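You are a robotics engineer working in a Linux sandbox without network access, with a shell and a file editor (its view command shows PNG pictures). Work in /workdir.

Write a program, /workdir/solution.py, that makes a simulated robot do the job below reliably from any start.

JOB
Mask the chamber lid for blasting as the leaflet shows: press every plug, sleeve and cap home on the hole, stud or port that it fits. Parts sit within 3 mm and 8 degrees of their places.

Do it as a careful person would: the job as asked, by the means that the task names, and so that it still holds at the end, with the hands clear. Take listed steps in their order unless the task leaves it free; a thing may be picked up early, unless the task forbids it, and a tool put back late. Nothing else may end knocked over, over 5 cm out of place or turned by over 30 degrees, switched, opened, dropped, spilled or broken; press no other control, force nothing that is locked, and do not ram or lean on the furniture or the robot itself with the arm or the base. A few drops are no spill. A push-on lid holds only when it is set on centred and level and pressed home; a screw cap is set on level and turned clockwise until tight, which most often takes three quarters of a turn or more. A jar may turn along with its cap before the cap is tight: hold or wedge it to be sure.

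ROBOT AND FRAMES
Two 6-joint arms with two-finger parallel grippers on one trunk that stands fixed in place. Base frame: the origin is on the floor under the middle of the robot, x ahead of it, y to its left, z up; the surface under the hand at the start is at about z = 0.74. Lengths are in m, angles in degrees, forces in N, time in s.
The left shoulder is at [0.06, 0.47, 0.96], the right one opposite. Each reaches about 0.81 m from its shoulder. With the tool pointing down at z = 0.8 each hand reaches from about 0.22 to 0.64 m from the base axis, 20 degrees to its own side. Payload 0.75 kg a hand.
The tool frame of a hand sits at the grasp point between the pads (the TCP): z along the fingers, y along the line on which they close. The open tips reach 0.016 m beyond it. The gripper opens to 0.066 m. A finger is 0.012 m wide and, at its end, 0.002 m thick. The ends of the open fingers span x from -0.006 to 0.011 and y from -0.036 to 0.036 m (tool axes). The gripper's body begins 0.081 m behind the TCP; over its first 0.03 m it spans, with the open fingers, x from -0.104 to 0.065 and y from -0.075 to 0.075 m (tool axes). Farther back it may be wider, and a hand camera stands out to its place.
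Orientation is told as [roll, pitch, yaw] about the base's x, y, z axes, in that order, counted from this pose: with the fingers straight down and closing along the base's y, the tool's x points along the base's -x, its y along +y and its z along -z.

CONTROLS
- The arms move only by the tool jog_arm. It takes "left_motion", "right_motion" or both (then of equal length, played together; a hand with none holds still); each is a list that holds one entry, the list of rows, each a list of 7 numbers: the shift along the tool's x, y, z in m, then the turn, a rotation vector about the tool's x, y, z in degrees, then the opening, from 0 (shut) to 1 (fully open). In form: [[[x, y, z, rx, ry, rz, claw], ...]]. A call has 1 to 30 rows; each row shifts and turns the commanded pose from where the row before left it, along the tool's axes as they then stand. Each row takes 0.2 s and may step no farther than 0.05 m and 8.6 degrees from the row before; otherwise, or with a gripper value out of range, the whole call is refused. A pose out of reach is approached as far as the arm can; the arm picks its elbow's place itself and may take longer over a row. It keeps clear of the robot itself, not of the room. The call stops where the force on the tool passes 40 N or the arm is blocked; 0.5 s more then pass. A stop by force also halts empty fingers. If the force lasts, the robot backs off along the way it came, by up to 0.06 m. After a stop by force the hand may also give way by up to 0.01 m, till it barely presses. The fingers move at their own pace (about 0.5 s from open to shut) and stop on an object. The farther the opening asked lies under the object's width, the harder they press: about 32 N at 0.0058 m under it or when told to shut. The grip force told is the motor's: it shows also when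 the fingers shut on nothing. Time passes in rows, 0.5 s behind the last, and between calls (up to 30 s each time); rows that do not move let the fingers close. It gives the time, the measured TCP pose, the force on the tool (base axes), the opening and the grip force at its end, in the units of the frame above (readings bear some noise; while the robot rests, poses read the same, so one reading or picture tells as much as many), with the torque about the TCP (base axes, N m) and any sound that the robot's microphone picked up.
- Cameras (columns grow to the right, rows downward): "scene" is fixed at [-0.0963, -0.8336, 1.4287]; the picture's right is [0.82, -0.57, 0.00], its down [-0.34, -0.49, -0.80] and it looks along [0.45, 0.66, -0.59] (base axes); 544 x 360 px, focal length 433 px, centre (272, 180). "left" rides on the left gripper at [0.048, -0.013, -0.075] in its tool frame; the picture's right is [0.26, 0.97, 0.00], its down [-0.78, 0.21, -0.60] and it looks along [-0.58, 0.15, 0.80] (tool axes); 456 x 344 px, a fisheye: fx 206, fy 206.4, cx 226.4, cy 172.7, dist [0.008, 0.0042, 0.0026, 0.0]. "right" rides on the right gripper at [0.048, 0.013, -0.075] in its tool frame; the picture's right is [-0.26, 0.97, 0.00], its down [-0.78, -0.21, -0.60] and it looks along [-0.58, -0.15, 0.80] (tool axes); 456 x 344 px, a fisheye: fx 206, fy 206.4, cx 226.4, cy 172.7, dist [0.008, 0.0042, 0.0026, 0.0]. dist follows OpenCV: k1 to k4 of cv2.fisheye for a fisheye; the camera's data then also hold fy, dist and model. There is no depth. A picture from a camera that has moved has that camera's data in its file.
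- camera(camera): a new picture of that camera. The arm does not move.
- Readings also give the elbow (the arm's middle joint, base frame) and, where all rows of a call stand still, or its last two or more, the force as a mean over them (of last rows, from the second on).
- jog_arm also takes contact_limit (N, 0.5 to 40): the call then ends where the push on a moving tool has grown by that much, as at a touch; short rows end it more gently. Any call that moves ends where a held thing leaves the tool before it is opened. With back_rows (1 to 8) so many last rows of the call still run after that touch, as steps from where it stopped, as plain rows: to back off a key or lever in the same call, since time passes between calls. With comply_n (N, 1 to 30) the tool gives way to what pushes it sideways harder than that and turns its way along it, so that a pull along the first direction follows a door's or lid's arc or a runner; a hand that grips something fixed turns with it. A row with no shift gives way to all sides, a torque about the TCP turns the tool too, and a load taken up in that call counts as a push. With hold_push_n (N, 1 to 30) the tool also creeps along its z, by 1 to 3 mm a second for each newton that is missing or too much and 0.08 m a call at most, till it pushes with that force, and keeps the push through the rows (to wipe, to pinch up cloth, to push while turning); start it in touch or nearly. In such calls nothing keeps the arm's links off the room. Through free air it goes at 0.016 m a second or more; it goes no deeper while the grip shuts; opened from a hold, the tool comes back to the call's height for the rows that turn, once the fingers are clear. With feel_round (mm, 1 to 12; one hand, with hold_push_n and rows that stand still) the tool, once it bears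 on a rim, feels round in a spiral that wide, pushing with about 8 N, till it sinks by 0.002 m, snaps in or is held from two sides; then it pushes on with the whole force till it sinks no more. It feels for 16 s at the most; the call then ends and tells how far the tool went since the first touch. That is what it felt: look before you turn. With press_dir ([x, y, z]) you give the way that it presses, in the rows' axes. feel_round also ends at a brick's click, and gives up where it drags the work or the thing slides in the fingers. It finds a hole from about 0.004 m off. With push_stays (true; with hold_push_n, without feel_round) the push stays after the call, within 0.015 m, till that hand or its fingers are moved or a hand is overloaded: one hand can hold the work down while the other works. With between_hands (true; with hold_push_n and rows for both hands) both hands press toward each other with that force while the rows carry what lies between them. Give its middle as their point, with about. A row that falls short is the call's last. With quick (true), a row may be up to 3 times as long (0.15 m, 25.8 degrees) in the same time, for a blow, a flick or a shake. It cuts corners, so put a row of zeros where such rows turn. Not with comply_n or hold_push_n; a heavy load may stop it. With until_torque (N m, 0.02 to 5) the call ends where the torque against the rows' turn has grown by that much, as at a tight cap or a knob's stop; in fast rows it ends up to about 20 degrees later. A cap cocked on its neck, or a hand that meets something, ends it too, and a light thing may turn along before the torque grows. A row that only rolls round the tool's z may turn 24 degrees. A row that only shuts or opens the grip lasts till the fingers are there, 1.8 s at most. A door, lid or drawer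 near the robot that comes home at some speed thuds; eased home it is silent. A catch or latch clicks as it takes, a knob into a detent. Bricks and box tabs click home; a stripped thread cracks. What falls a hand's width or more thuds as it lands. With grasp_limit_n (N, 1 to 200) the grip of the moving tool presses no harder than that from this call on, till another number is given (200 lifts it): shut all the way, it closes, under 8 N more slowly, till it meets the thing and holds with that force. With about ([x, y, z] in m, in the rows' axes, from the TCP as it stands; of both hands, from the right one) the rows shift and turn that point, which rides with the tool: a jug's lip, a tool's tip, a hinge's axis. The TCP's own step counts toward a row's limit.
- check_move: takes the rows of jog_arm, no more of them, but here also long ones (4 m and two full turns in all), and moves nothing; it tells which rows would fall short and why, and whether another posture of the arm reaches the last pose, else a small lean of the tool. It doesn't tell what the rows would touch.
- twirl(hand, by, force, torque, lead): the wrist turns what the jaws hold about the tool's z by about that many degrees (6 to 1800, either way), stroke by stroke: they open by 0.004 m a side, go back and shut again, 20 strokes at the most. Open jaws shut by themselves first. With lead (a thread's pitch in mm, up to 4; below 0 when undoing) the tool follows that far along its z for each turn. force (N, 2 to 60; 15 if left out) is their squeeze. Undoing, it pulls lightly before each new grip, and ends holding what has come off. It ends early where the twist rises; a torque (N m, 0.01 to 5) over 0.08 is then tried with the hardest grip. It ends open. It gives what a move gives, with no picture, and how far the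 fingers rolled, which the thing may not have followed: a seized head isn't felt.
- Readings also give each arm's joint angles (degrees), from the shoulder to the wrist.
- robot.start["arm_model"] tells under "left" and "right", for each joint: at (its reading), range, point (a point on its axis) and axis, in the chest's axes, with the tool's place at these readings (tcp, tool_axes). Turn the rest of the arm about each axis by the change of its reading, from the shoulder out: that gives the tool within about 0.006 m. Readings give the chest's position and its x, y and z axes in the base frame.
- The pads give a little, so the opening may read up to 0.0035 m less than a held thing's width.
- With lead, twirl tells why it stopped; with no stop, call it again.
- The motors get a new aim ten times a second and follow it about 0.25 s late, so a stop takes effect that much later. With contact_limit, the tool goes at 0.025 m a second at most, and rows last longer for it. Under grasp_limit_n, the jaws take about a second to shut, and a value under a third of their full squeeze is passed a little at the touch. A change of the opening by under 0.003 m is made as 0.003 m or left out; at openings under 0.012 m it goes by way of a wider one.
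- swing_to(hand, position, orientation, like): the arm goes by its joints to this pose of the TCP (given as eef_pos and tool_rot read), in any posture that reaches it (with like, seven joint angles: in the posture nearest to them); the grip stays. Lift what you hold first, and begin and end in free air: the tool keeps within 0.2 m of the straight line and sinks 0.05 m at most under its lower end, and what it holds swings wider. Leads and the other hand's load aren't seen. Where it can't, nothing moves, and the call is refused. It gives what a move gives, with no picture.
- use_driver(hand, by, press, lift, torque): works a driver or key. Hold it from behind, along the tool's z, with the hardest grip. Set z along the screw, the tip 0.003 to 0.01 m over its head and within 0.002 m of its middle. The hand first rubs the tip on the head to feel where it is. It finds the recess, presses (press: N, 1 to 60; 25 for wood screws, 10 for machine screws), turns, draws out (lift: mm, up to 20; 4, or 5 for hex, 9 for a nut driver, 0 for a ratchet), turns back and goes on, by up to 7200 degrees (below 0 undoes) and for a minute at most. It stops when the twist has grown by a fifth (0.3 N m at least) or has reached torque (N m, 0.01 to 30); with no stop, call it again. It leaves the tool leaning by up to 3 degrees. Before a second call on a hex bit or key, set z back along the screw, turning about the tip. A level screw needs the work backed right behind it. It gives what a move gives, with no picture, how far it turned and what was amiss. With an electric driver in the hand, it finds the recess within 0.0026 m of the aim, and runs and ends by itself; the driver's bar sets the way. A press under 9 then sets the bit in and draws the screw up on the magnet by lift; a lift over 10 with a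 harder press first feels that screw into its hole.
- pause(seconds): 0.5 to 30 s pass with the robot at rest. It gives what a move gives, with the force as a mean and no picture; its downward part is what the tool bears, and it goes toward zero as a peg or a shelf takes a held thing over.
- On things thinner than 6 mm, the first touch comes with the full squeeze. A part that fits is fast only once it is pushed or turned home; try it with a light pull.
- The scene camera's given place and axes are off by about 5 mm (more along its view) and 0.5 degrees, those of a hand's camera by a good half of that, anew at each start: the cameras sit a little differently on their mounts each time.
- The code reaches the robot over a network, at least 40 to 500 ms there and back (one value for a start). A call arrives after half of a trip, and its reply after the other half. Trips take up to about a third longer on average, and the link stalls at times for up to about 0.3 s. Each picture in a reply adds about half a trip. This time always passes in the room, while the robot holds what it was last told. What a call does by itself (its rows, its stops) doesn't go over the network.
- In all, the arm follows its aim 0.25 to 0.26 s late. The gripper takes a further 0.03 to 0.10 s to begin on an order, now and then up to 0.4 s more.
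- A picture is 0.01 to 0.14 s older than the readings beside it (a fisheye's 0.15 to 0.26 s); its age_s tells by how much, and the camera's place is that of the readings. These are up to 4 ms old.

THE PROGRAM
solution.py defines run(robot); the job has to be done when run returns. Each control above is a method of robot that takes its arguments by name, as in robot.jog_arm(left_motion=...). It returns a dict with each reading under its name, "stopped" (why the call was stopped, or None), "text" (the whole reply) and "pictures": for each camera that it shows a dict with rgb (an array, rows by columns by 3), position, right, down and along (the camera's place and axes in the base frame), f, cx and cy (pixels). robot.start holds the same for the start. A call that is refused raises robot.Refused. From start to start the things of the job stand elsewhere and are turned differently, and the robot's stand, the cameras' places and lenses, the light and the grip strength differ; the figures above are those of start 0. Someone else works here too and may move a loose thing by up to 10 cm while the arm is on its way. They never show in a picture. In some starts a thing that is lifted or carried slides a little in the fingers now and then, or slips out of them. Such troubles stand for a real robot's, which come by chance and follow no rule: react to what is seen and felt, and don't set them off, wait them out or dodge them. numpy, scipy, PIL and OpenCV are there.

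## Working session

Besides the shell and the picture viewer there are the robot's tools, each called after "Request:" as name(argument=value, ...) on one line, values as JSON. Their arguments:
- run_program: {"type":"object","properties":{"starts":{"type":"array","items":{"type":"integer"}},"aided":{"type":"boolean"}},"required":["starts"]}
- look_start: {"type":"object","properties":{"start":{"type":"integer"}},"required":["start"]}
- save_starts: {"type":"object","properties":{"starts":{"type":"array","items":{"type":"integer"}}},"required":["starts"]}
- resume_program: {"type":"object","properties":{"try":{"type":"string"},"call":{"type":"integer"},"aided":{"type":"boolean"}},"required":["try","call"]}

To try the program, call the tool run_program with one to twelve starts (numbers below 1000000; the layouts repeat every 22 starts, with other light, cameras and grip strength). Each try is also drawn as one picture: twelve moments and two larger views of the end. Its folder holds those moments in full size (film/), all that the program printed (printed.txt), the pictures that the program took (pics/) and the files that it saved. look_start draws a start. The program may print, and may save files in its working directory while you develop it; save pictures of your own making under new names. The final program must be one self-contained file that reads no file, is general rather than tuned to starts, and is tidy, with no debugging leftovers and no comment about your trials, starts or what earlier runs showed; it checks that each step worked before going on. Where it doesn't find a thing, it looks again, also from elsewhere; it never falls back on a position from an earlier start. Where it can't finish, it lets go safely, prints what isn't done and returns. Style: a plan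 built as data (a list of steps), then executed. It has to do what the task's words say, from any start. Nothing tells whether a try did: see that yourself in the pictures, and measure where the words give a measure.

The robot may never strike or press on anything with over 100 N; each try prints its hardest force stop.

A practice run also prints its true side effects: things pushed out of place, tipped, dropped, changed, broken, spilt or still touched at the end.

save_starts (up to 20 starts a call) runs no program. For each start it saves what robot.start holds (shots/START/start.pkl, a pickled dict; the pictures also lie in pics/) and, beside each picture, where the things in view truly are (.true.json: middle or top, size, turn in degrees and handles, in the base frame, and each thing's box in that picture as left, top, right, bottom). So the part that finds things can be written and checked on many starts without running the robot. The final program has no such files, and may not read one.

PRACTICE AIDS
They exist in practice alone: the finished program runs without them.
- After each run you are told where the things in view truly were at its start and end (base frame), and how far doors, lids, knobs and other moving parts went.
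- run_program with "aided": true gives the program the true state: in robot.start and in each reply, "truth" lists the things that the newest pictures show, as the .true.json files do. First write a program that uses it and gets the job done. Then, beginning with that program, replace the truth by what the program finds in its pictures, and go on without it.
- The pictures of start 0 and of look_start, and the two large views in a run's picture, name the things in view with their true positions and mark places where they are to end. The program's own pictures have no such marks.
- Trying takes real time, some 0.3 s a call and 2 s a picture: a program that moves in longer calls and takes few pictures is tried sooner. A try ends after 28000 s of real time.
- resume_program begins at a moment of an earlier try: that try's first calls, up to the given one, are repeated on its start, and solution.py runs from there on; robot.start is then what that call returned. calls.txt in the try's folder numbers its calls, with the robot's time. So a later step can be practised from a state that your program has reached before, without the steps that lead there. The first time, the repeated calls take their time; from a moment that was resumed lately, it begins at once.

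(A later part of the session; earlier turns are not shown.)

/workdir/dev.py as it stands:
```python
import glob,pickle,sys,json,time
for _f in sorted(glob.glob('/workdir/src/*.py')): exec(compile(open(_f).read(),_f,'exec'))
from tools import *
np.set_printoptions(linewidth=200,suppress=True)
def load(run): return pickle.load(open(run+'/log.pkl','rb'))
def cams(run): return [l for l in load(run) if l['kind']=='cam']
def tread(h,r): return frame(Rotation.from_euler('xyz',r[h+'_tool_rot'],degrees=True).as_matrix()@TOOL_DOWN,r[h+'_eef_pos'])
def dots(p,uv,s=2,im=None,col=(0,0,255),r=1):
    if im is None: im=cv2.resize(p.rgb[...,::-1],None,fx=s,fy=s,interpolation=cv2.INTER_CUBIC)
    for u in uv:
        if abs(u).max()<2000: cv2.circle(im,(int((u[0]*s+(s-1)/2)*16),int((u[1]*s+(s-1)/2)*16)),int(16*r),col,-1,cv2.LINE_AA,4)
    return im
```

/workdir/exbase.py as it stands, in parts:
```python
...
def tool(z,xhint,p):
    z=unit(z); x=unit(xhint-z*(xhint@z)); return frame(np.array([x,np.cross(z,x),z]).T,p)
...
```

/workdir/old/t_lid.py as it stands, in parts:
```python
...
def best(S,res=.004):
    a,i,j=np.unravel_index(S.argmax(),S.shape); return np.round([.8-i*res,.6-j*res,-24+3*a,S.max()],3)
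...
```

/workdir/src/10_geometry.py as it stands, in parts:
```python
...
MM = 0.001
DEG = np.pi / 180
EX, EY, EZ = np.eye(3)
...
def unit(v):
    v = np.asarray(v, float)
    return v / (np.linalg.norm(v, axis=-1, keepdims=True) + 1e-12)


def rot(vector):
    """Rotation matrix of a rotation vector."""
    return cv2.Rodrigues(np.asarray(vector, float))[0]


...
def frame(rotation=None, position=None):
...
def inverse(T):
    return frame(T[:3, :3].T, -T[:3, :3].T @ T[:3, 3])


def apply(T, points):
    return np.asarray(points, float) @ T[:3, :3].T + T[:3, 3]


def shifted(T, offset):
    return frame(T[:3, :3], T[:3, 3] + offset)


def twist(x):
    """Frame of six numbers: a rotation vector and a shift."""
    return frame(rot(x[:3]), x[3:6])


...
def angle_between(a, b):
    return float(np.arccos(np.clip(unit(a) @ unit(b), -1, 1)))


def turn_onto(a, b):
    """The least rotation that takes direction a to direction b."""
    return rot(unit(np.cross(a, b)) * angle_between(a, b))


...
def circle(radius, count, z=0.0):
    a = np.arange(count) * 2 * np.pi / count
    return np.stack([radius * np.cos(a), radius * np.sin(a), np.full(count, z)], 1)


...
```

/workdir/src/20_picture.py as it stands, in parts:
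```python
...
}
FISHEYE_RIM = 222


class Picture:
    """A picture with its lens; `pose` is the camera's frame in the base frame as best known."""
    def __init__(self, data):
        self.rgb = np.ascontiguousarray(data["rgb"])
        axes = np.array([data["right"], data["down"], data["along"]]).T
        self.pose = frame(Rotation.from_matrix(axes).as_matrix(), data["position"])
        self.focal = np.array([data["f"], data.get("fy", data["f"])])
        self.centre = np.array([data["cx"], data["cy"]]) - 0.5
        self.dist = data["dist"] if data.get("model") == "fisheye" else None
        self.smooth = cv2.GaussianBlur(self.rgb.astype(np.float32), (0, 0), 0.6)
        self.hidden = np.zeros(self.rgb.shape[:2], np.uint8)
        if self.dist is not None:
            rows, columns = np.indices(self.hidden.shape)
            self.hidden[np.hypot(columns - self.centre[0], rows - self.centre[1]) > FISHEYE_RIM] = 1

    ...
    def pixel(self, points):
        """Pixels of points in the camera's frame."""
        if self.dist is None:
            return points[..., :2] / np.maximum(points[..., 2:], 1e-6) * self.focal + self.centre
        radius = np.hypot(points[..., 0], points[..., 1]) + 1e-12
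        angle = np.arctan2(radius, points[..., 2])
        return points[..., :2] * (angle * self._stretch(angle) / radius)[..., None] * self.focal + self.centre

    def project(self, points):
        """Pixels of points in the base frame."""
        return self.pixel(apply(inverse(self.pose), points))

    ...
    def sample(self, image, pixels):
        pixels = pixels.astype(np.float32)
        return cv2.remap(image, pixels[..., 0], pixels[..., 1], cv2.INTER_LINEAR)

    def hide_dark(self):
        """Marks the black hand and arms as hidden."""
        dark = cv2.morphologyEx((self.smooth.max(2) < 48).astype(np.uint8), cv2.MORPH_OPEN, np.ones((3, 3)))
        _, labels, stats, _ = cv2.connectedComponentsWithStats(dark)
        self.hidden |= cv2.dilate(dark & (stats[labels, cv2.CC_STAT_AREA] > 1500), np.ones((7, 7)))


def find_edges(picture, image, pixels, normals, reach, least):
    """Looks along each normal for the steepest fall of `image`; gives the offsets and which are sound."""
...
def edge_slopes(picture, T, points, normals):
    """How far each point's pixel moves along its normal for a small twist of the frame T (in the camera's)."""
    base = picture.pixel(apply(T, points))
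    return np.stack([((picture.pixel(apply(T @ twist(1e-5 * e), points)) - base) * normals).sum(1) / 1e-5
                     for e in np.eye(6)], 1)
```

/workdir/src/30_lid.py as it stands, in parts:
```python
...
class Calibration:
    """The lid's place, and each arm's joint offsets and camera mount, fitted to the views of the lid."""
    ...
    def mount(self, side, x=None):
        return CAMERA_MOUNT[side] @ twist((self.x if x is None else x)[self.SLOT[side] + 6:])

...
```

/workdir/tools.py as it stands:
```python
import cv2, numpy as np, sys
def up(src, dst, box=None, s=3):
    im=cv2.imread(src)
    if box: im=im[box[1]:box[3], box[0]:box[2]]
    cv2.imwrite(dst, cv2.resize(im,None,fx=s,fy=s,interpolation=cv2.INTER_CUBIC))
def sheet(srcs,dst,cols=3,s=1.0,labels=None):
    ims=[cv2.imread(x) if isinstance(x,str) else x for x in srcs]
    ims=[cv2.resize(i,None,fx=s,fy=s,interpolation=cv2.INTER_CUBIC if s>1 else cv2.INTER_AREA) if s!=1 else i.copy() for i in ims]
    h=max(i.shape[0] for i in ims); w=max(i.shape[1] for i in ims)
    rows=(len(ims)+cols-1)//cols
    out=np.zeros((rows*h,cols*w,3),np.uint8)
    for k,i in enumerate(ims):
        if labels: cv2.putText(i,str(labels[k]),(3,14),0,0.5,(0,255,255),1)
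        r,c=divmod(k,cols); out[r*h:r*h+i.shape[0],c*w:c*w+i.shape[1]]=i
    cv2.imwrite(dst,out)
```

```bash
cd /workdir; cat >> dev.py <<'EOF'
def pic_of(l,x=None):
    p=Picture(l['pic']); cal=Calibration(np.eye(4)); cal.x=l['x'] if x is None else x
    if l['h']!='scene': p.tool=cal.tool(l['h'],l['q'][l['h']]); p.pose=p.tool@cal.mount(l['h'])
    return p
def crop(p,P,half=45,s=4,uv=None):
    u=p.project(np.array(P)[None])[0]; M=np.array([[s,0,s*(half-u[0])],[0,s,s*(half-u[1])]],float)
    im=cv2.warpAffine(p.rgb[...,::-1],M,(2*half*s,2*half*s),flags=cv2.INTER_CUBIC)
    for k,W in enumerate(uv or []):
        for w in W: cv2.circle(im,tuple(int(v*16) for v in M@[w[0],w[1],1]),16,[(0,0,255),(0,255,255),(255,0,255)][k],-1,cv2.LINE_AA,4)
    return im
EOF
python3 -c "
from dev import *
L=cams('runs/009_start14'); XY=dict(green=(.272,.107),sleeve=(.274,.296),blue=(.345,-.132),slot=(.27,-.325))
ims=[]
for n,xy in XY.items():
    V=[l for l in L if l['tag']==n]; print(n,len(V))
    ims+=[crop(pic_of(l),[*xy,.748],44,4) for l in V[:10]]+[np.zeros((9,9,3),np.uint8)]*(10-len(V))
sheet(ims[:20],'tmp/a.png',5); sheet(ims[20:],'tmp/b.png',5)
"
```

```text
green 9
sleeve 9
blue 9
slot 9
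```

View /workdir/tmp/a.png

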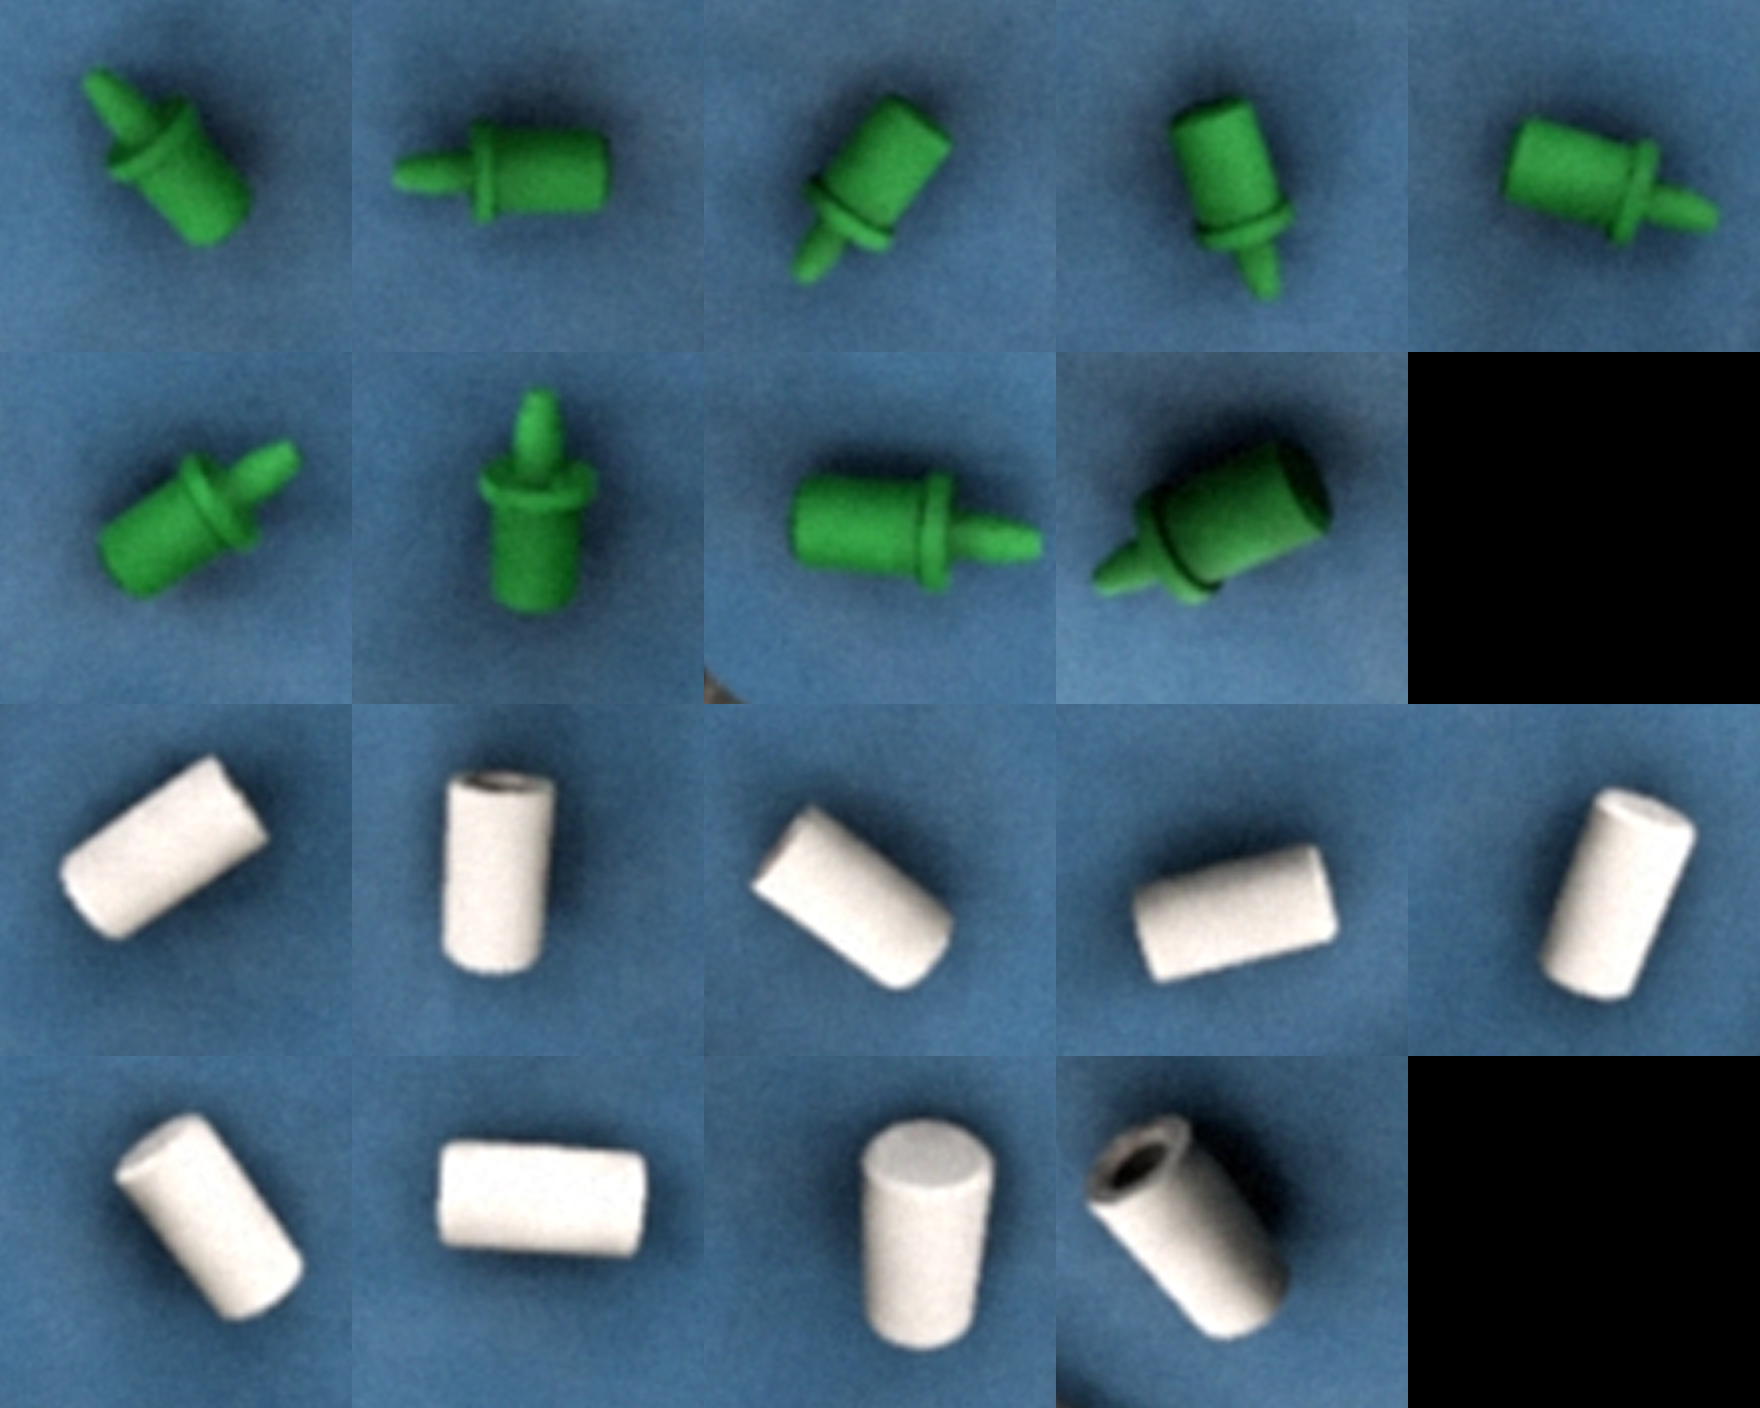

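View /workdir/tmp/b.png

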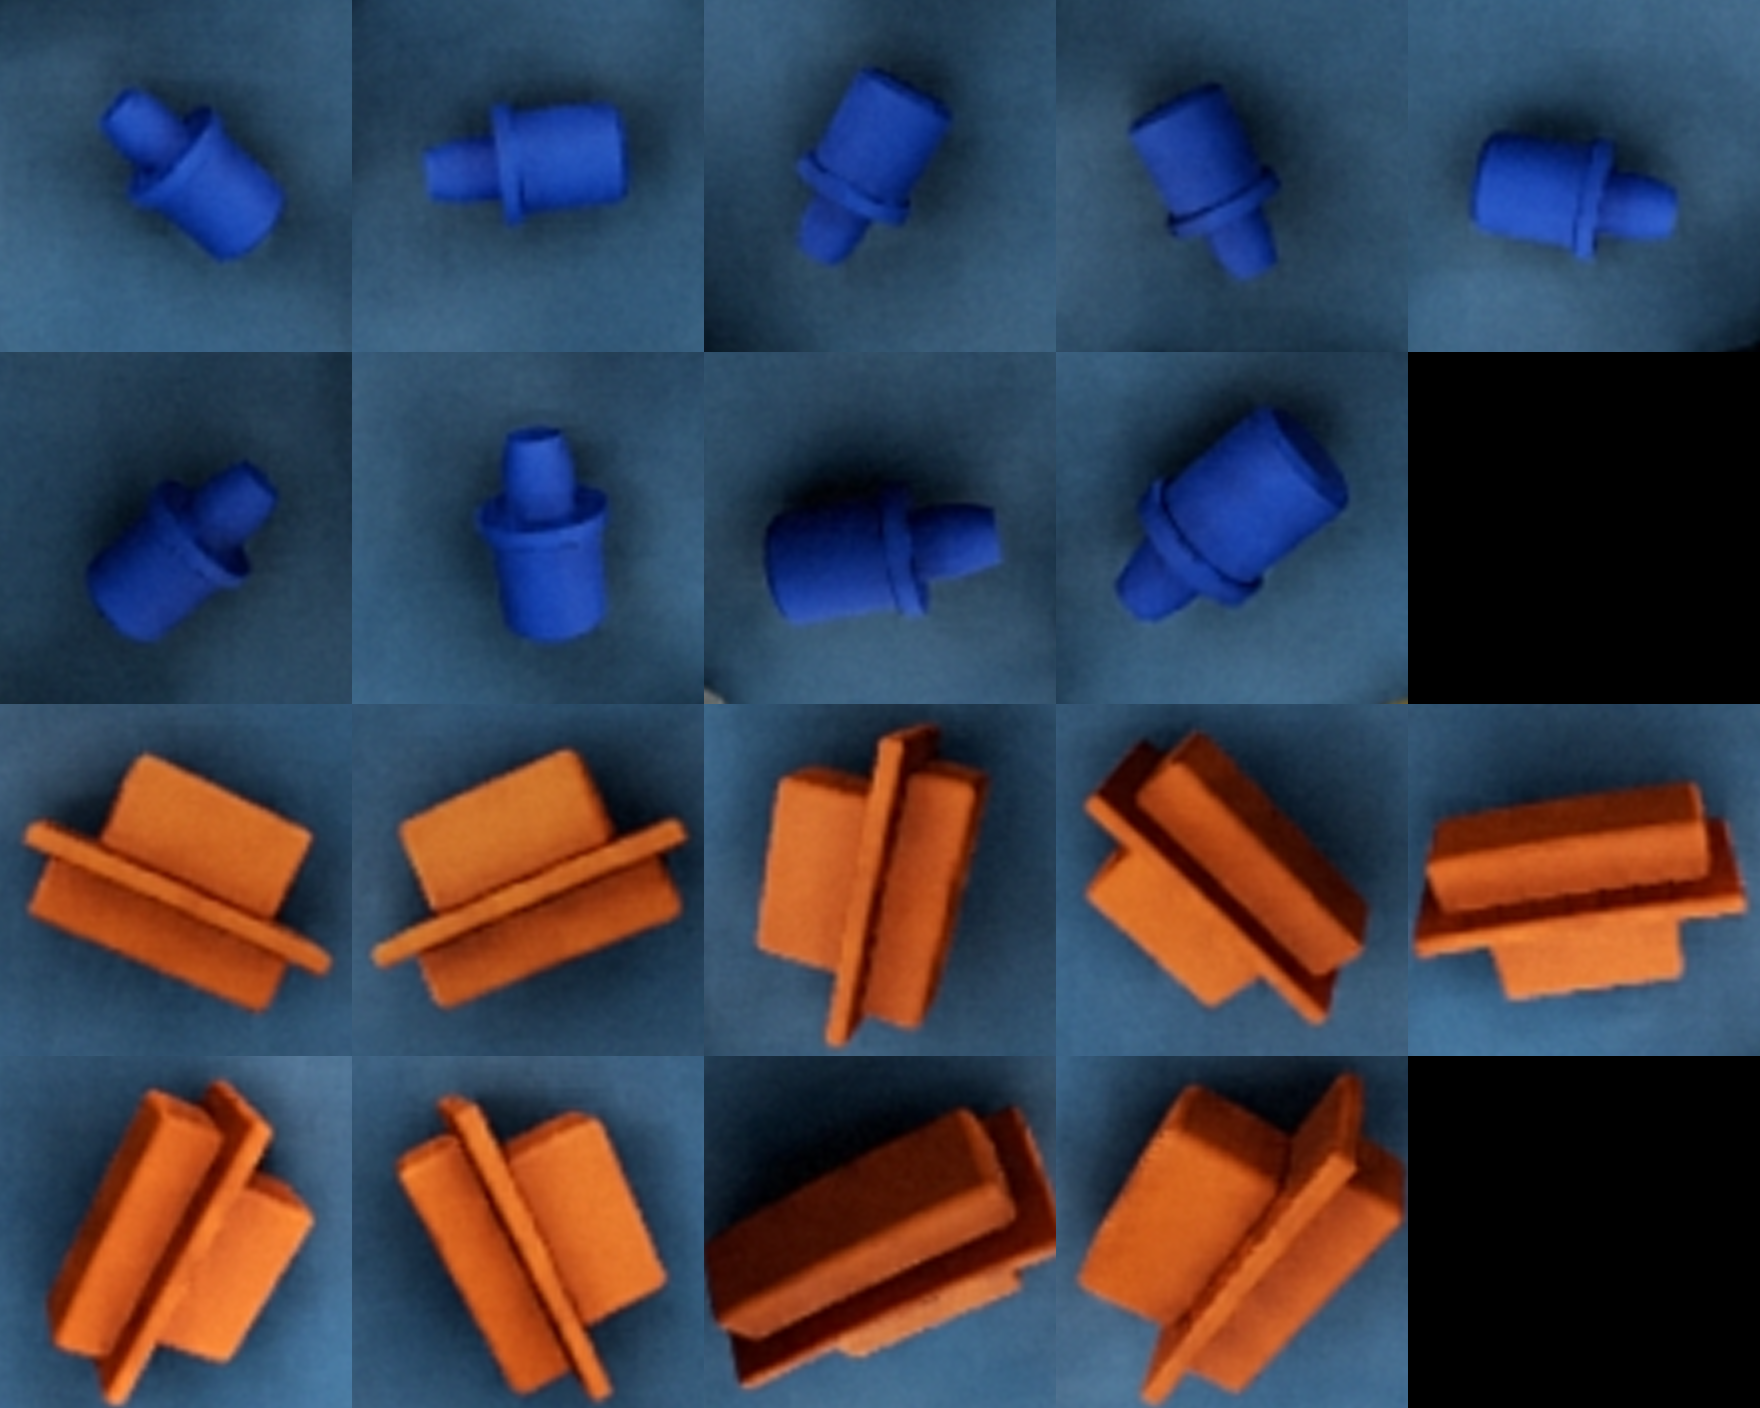

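```bash
cd /workdir
cat > src/35_parts.py <<'EOF'


# ---------------------------------------------------------------- the parts
# A part's frame: z up as it sits on the lid, origin where the mouth of its seat then lies.

def turned(*rings):
    """Corner points of a convex body of revolution, given as (height, radius) in mm."""
    return np.vstack([circle(radius * MM, 40, z * MM) for z, radius in rings])


def boxed(*layers):
    """Corner points of a convex stack of rectangles, given as (height, half x, half y) in mm."""
    return np.array([[sx * x, sy * y, z] for z, x, y in layers for sx in (1, -1) for sy in (1, -1)]) * MM


def hull_edges(flat):
    """Indices of a convex hull's corners in their order, and the outward normals of the edges from them."""
    order = cv2.convexHull(flat.astype(np.float32), returnPoints=False).ravel()
    along = np.roll(flat[order], -1, 0) - flat[order]
    return order, unit(along[:, ::-1] * [1, -1])


def outline(pieces, T, spacing=1.0 * MM):
    """Points of the silhouette of convex pieces whose frame in the camera's is T, and the way out at each."""
    aimed = frame(turn_onto(T[:3, 3], EZ)) @ T

    def flatten(points):
        seen = apply(aimed, points)
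        return seen[:, :2] / seen[:, 2:] * aimed[2, 3]

    hulls = [(piece, flat, *hull_edges(flat)) for piece, flat in ((p, flatten(p)) for p in pieces)]
    points, ways = [], []
    for piece, flat, order, normals in hulls:
        loop = np.r_[order, order[0]]
        length = np.r_[0, np.cumsum(np.linalg.norm(np.diff(flat[loop], axis=0), axis=1))]
        at = np.arange(spacing / 2, length[-1], spacing)
        own = np.stack([np.interp(at, length, piece[loop, k]) for k in range(3)], 1)
        edge, before, after = (np.searchsorted(length, (at + d) % length[-1]) - 1 for d in (0, -spacing, spacing))
        keep = (normals[before] * normals[after]).sum(1) > 0.5
        probe = flatten(own) + 0.5 * spacing * normals[edge]
        for other, other_flat, other_order, other_normals in hulls:
            if other is not piece:
                depth = ((probe[:, None] - other_flat[other_order]) * other_normals).sum(2).max(1)
                keep &= depth > 0.3 * spacing
        points.append(own[keep])
        ways.append(np.c_[normals[edge], np.zeros(len(at))][keep] @ aimed[:3, :3])
    return np.vstack(points), np.vstack(ways)


def colour_score(rgb, colour):
    """From 0 to 1: how much these pixels have the colour of that kind of part."""
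    r, g, b = np.moveaxis(rgb, -1, 0)
    top = rgb.max(-1) + 12

    def ramp(value, low, high):
        return np.clip((value - low) / (high - low), 0, 1)

    if colour == "green":
        return ramp((g - np.maximum(r, b)) / top, 0.04, 0.3)
    if colour == "blue":
        return ramp((b - g) / top, 0.27, 0.47)
    if colour == "white":
        return ramp(rgb.min(-1) / top, 0.55, 0.75) * ramp(top, 70, 110)
    warm, hue = ramp((r - b) / top, 0.1, 0.5), (g - b) / np.maximum(r - b, 10)
    low, high = {"red": (-1, 0.14), "orange": (0.14, 0.66), "yellow": (0.66, 2)}[colour]
    return warm * ramp(hue, low - 0.04, low + 0.04) * ramp(-hue, -high - 0.04, -high + 0.04)


def part_edges(picture, colour, pixels, normals, reach):
    """Offsets along the normals at which the part's colour gives way to another, and which are sound."""
    offsets, sound = find_edges(picture, 100 * picture.score(colour), pixels, normals, reach, 25)
    steps = np.arange(-2.5, 2.51, 0.25)
    line = pixels[:, None] + (offsets[:, None] + steps)[..., None] * normals[:, None]
    profile = picture.sample(picture.light, line)
    inner, outer = profile[:, :2].mean(1), profile[:, -2:].mean(1)
    contrast = inner - outer
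    share = ((profile - outer[:, None]) * contrast[:, None]).sum(2) / ((contrast ** 2).sum(1)[:, None] + 1e-9)
    crossing = steps[0] + 0.25 * (np.clip(2 * share - 0.5, 0, 1).sum(1) - 0.5)
    sound &= picture.sample(picture.smooth, line[:, -2:]).max(2).mean(1) > 26
    return offsets + crossing, sound & (abs(crossing) < 1.2)
EOF
python3 - <<'EOF'
s=open('/workdir/src/20_picture.py').read()
s=s.replace("""        self.hidden = np.zeros(self.rgb.shape[:2], np.uint8)
""","""        self.light = (self.rgb.astype(np.float32) / 255) ** GAMMA
        self.scores = {}
        self.hidden = np.zeros(self.rgb.shape[:2], np.uint8)
""").replace("FISHEYE_RIM = 222","FISHEYE_RIM = 222\nGAMMA = 2.2").replace("""    def hide_dark(self):""","""    def score(self, colour):
        if colour not in self.scores:
            self.scores[colour] = colour_score(self.smooth, colour).astype(np.float32)
        return self.scores[colour]

    def hide_dark(self):""")
open('/workdir/src/20_picture.py','w').write(s)
EOF
cat > t2.py <<'EOF'
import dev
from dev import *
from scipy.optimize import least_squares
L=cams('runs/009_start14')
def plug(m): return [turned((-m[0],m[1]),(-m[2],m[3]),(0,m[3])),turned((0,m[4]),(m[5],m[4])),turned((m[5],m[6]),(m[7]-.7,m[6]),(m[7],m[6]-.7))]
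S=dict(green=('green',(.272,.107,.747),plug,[10,2,5,3,7.5,2.5,6,20],95.5),blue=('blue',(.345,-.132,.749),plug,[10,3.7,5,5,9.5,2.5,8,20],95.5),
 sleeve=('white',(.274,.296,.747),lambda m:[turned((0,m[0]),(m[1]-.7,m[0]),(m[1],m[0]-.7))],[7,26],90),
 slot=('orange',(.27,-.325,.749),lambda m:[boxed((-m[0],m[1],m[2]),(-m[3],m[4],m[5]),(0,m[4],m[5])),boxed((0,m[6],m[7]),(m[8],m[6],m[7])),boxed((m[8],m[9],m[10]),(m[11],m[9],m[10]))],[10,4.5,16.5,6,6,18,10,22,2.5,4,13,16],106),
 yellow=('yellow',(.286,-.077,.747),lambda m:[turned((0,m[0]),(m[1]-1,m[0]),(m[1],m[0]-1))],[18.5,14],0),red=('red',(.319,.039,.747),lambda m:[turned((0,m[0]),(m[1]-1,m[0]),(m[1],m[0]-1))],[23.5,14],0))
def meas(p,pieces,W,col,reach):
    T=inverse(p.pose)@W; P,N=outline(pieces,T); uv=p.pixel(apply(T,P)); n=unit(p.pixel(apply(T,P+1e-4*N))-uv)
    o,ok=part_edges(p,col,uv,n,reach); return P,uv,n,o,ok
ims=[]
for gam in (2.2,1.0):
  dev.GAMMA=gam
  for name,(col,c,mk,m,tilt) in S.items():
    V=[pic_of(l,L[-1]['x']) for l in L if l['tag']==name]; m=np.array(m,float); best=None
    for p in V:
        if name=='sleeve': p.hide_dark()
    allp=np.vstack(mk(m)); mid=(allp.max(0)+allp.min(0))/2
    for yaw in range(0,360,10):
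        R=rot(yaw*DEG*EZ)@rot(tilt*DEG*EY); W=frame(R,c-R@mid); sc=0
        for p in V[:5]:
            P,uv,n,o,ok=meas(p,mk(m),W,col,4); sc+=ok.mean()
        if best is None or sc>best[0]: best=(sc,W)
    W=best[1]; D=np.zeros((len(V),3))
    for reach in (8,6,4,3,2,2,2,2):
        H=np.zeros((6+len(m)+3*len(V),)*2); g=np.zeros(len(H)); R=[]
        for i,p in enumerate(V):
            Wi=shifted(W,D[i]); P,uv,n,o,ok=meas(p,mk(m),Wi,col,reach); T=inverse(p.pose)@Wi
            J=np.zeros((ok.sum(),len(H))); J[:,:6]=edge_slopes(p,T,P[ok],n[ok]); J[:,6+len(m)+3*i:][:,:3]=J[:,3:6]@W[:3,:3].T
            from scipy.spatial import cKDTree
            for k in range(len(m)):
                m2=m.copy(); m2[k]+=.2; P2,N2=outline(mk(m2),T,.0002); u2=p.pixel(apply(T,P2)); j=cKDTree(u2).query(uv[ok])[1]; J[:,6+k]=((u2[j]-uv[ok])*n[ok]).sum(1)/.2
            w=1/(1+(o[ok]/(reach/4))**2)/.3**2; H+=J.T@(J*w[:,None]); g+=J.T@(w*o[ok]); R.append(o[ok])
        pr=np.r_[[1/.3**2]*3,[1/.005**2]*3,[1/.3**2 if reach<5 else 1e4]*len(m),[1/.0003**2]*(3*len(V))]; g[6+len(m):]-=D.ravel()/.0003**2
        x=np.linalg.solve(H+np.diag(pr),g); W=W@twist(x[:6]); m+=x[6:6+len(m)]; D+=x[6+len(m):].reshape(-1,3)
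    low=apply(W,np.vstack(mk(m)))[:,2].min(); allp=np.vstack(mk(m)); mid=(allp.max(0)+allp.min(0))/2
    print(gam,name,m.round(2),'tilt',round(angle_between(W[:3,2],EZ)/DEG,1),'low',round(low,4),'mid',apply(W,mid).round(4),'res',np.median(abs(np.concatenate(R))).round(2),'D',(D.std(0)/MM).round(2))
    if gam==2.2:
        for i in (1,len(V)-1):
            P,uv,n,o,ok=meas(V[i],mk(m),shifted(W,D[i]),col,2); ims.append(crop(V[i],c,50,3,[uv,(uv+o[:,None]*n)[ok]]))
sheet(ims,'tmp/a.png',4)
EOF
python3 t2.py
```

```text
2.2 green [ 8.38  1.76  5.79  4.19  6.74  3.19  5.73 20.2 ] tilt 85.9 low 0.7404 mid [0.2738 0.105  0.7476] res 0.44 D [0.23 0.17 0.15]
2.2 blue [10.54  4.64  4.96  5.92  9.87  2.79  7.2  19.69] tilt 97.3 low 0.7384 mid [ 0.346  -0.1332  0.7479] res 0.37 D [0.48 0.27 0.26]
2.2 sleeve [ 6.79 25.87] tilt 90.5 low 0.7407 mid [0.2788 0.2945 0.7475] res 0.13 D [0.22 0.16 0.12]
2.2 slot [ 9.37  4.86 17.04  8.39  5.07 17.88  9.81 21.73  2.17  5.22 12.67 16.19] tilt 105.2 low 0.7406 mid [ 0.2712 -0.3264  0.7497] res 0.12 D [0.32 0.19 0.22]
2.2 yellow [18.45 13.88] tilt 0.4 low 0.741 mid [ 0.2888 -0.0785  0.748 ] res 0.12 D [0.14 0.19 0.26]
2.2 red [23.44 14.3 ] tilt 0.2 low 0.7399 mid [0.3224 0.0372 0.7471] res 0.12 D [0.29 0.02 0.22]
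1.0 green [ 7.88  3.02  5.3   4.84  6.41  3.95  5.72 19.77] tilt 86.8 low 0.7405 mid [0.2737 0.1048 0.7472] res 0.4 D [0.25 0.12 0.16]
1.0 blue [10.99  3.8   5.92  5.09  9.51  2.81  8.05 18.98] tilt 95.5 low 0.7403 mid [ 0.3474 -0.1333  0.7497] res 0.12 D [0.21 0.19 0.18]
1.0 sleeve [ 7.1 26.1] tilt 89.2 low 0.7401 mid [0.2789 0.2945 0.7474] res 0.12 D [0.2  0.17 0.36]
1.0 slot [ 9.15  5.1  17.06  7.83  4.96 18.08  9.48 21.75  2.75  5.29 12.87 16.78] tilt 105.9 low 0.7409 mid [ 0.2713 -0.3264  0.7498] res 0.13 D [0.27 0.22 0.23]
1.0 yellow [18.53 14.07] tilt 0.3 low 0.7409 mid [ 0.2888 -0.0785  0.7481] res 0.13 D [0.15 0.18 0.12]
1.0 red [23.67 13.99] tilt 0.2 low 0.7402 mid [0.3225 0.0372 0.7473] res 0.12 D [0.24 0.04 0.18]
```

View /workdir/tmp/a.png

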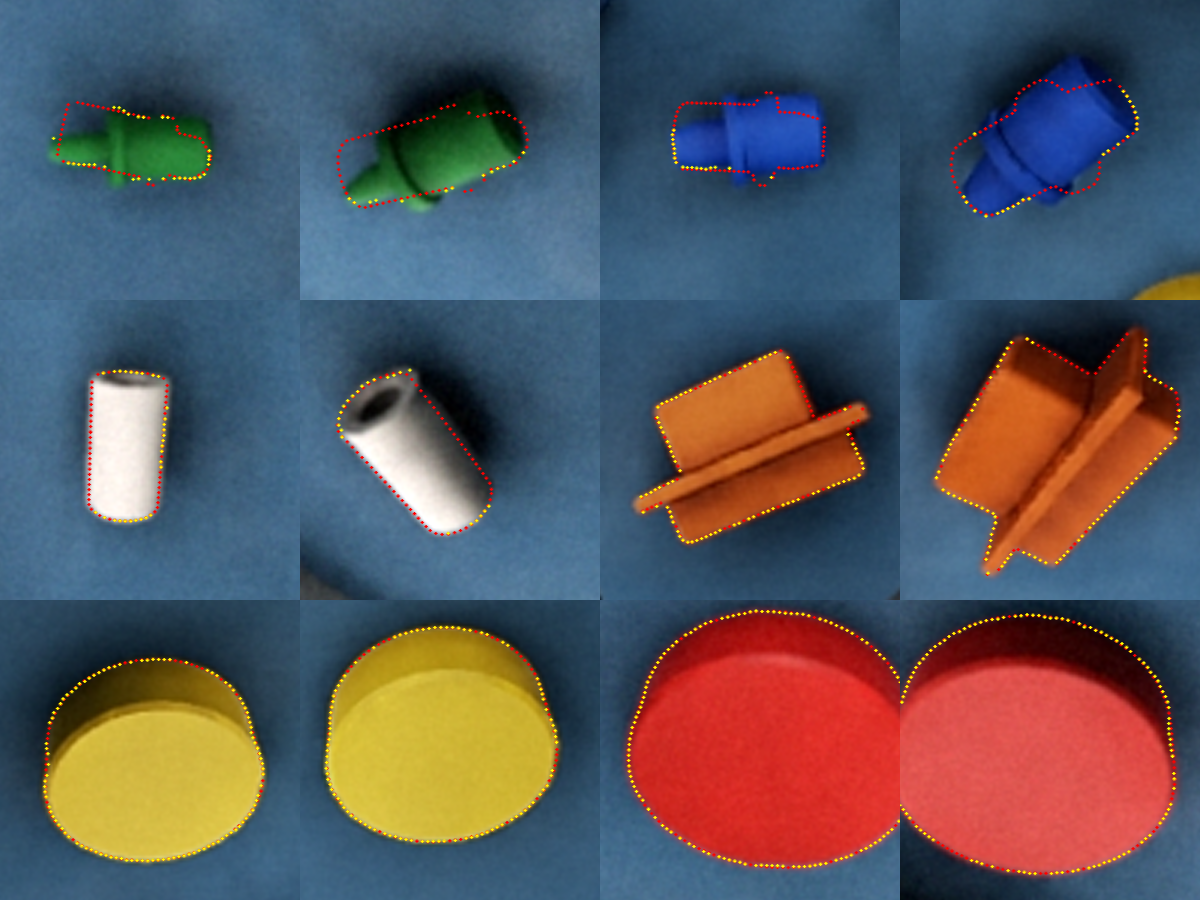

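```bash
cd /workdir; ls; ls src runs; wc -l src/*.py exbase.py dev.py tools.py
```

```text
an4.py
an5.py
dev.py
ex2.py
ex3.py
exbase.py
old
pics
runs
shots
solution.py
src
start0
t1.py
t2.py
tmp
tools.py
runs:
002_start1
004_start0
005_start0
006_start0
006_start22
007_start14
007_start16
007_start7
008_start14
009_start14

src:
10_geometry.py
20_picture.py
30_lid.py
35_parts.py
40_arm.py
  142 src/10_geometry.py
  104 src/20_picture.py
  175 src/30_lid.py
   80 src/35_parts.py
  100 src/40_arm.py
   62 exbase.py
   22 dev.py
   15 tools.py
  700 total
```

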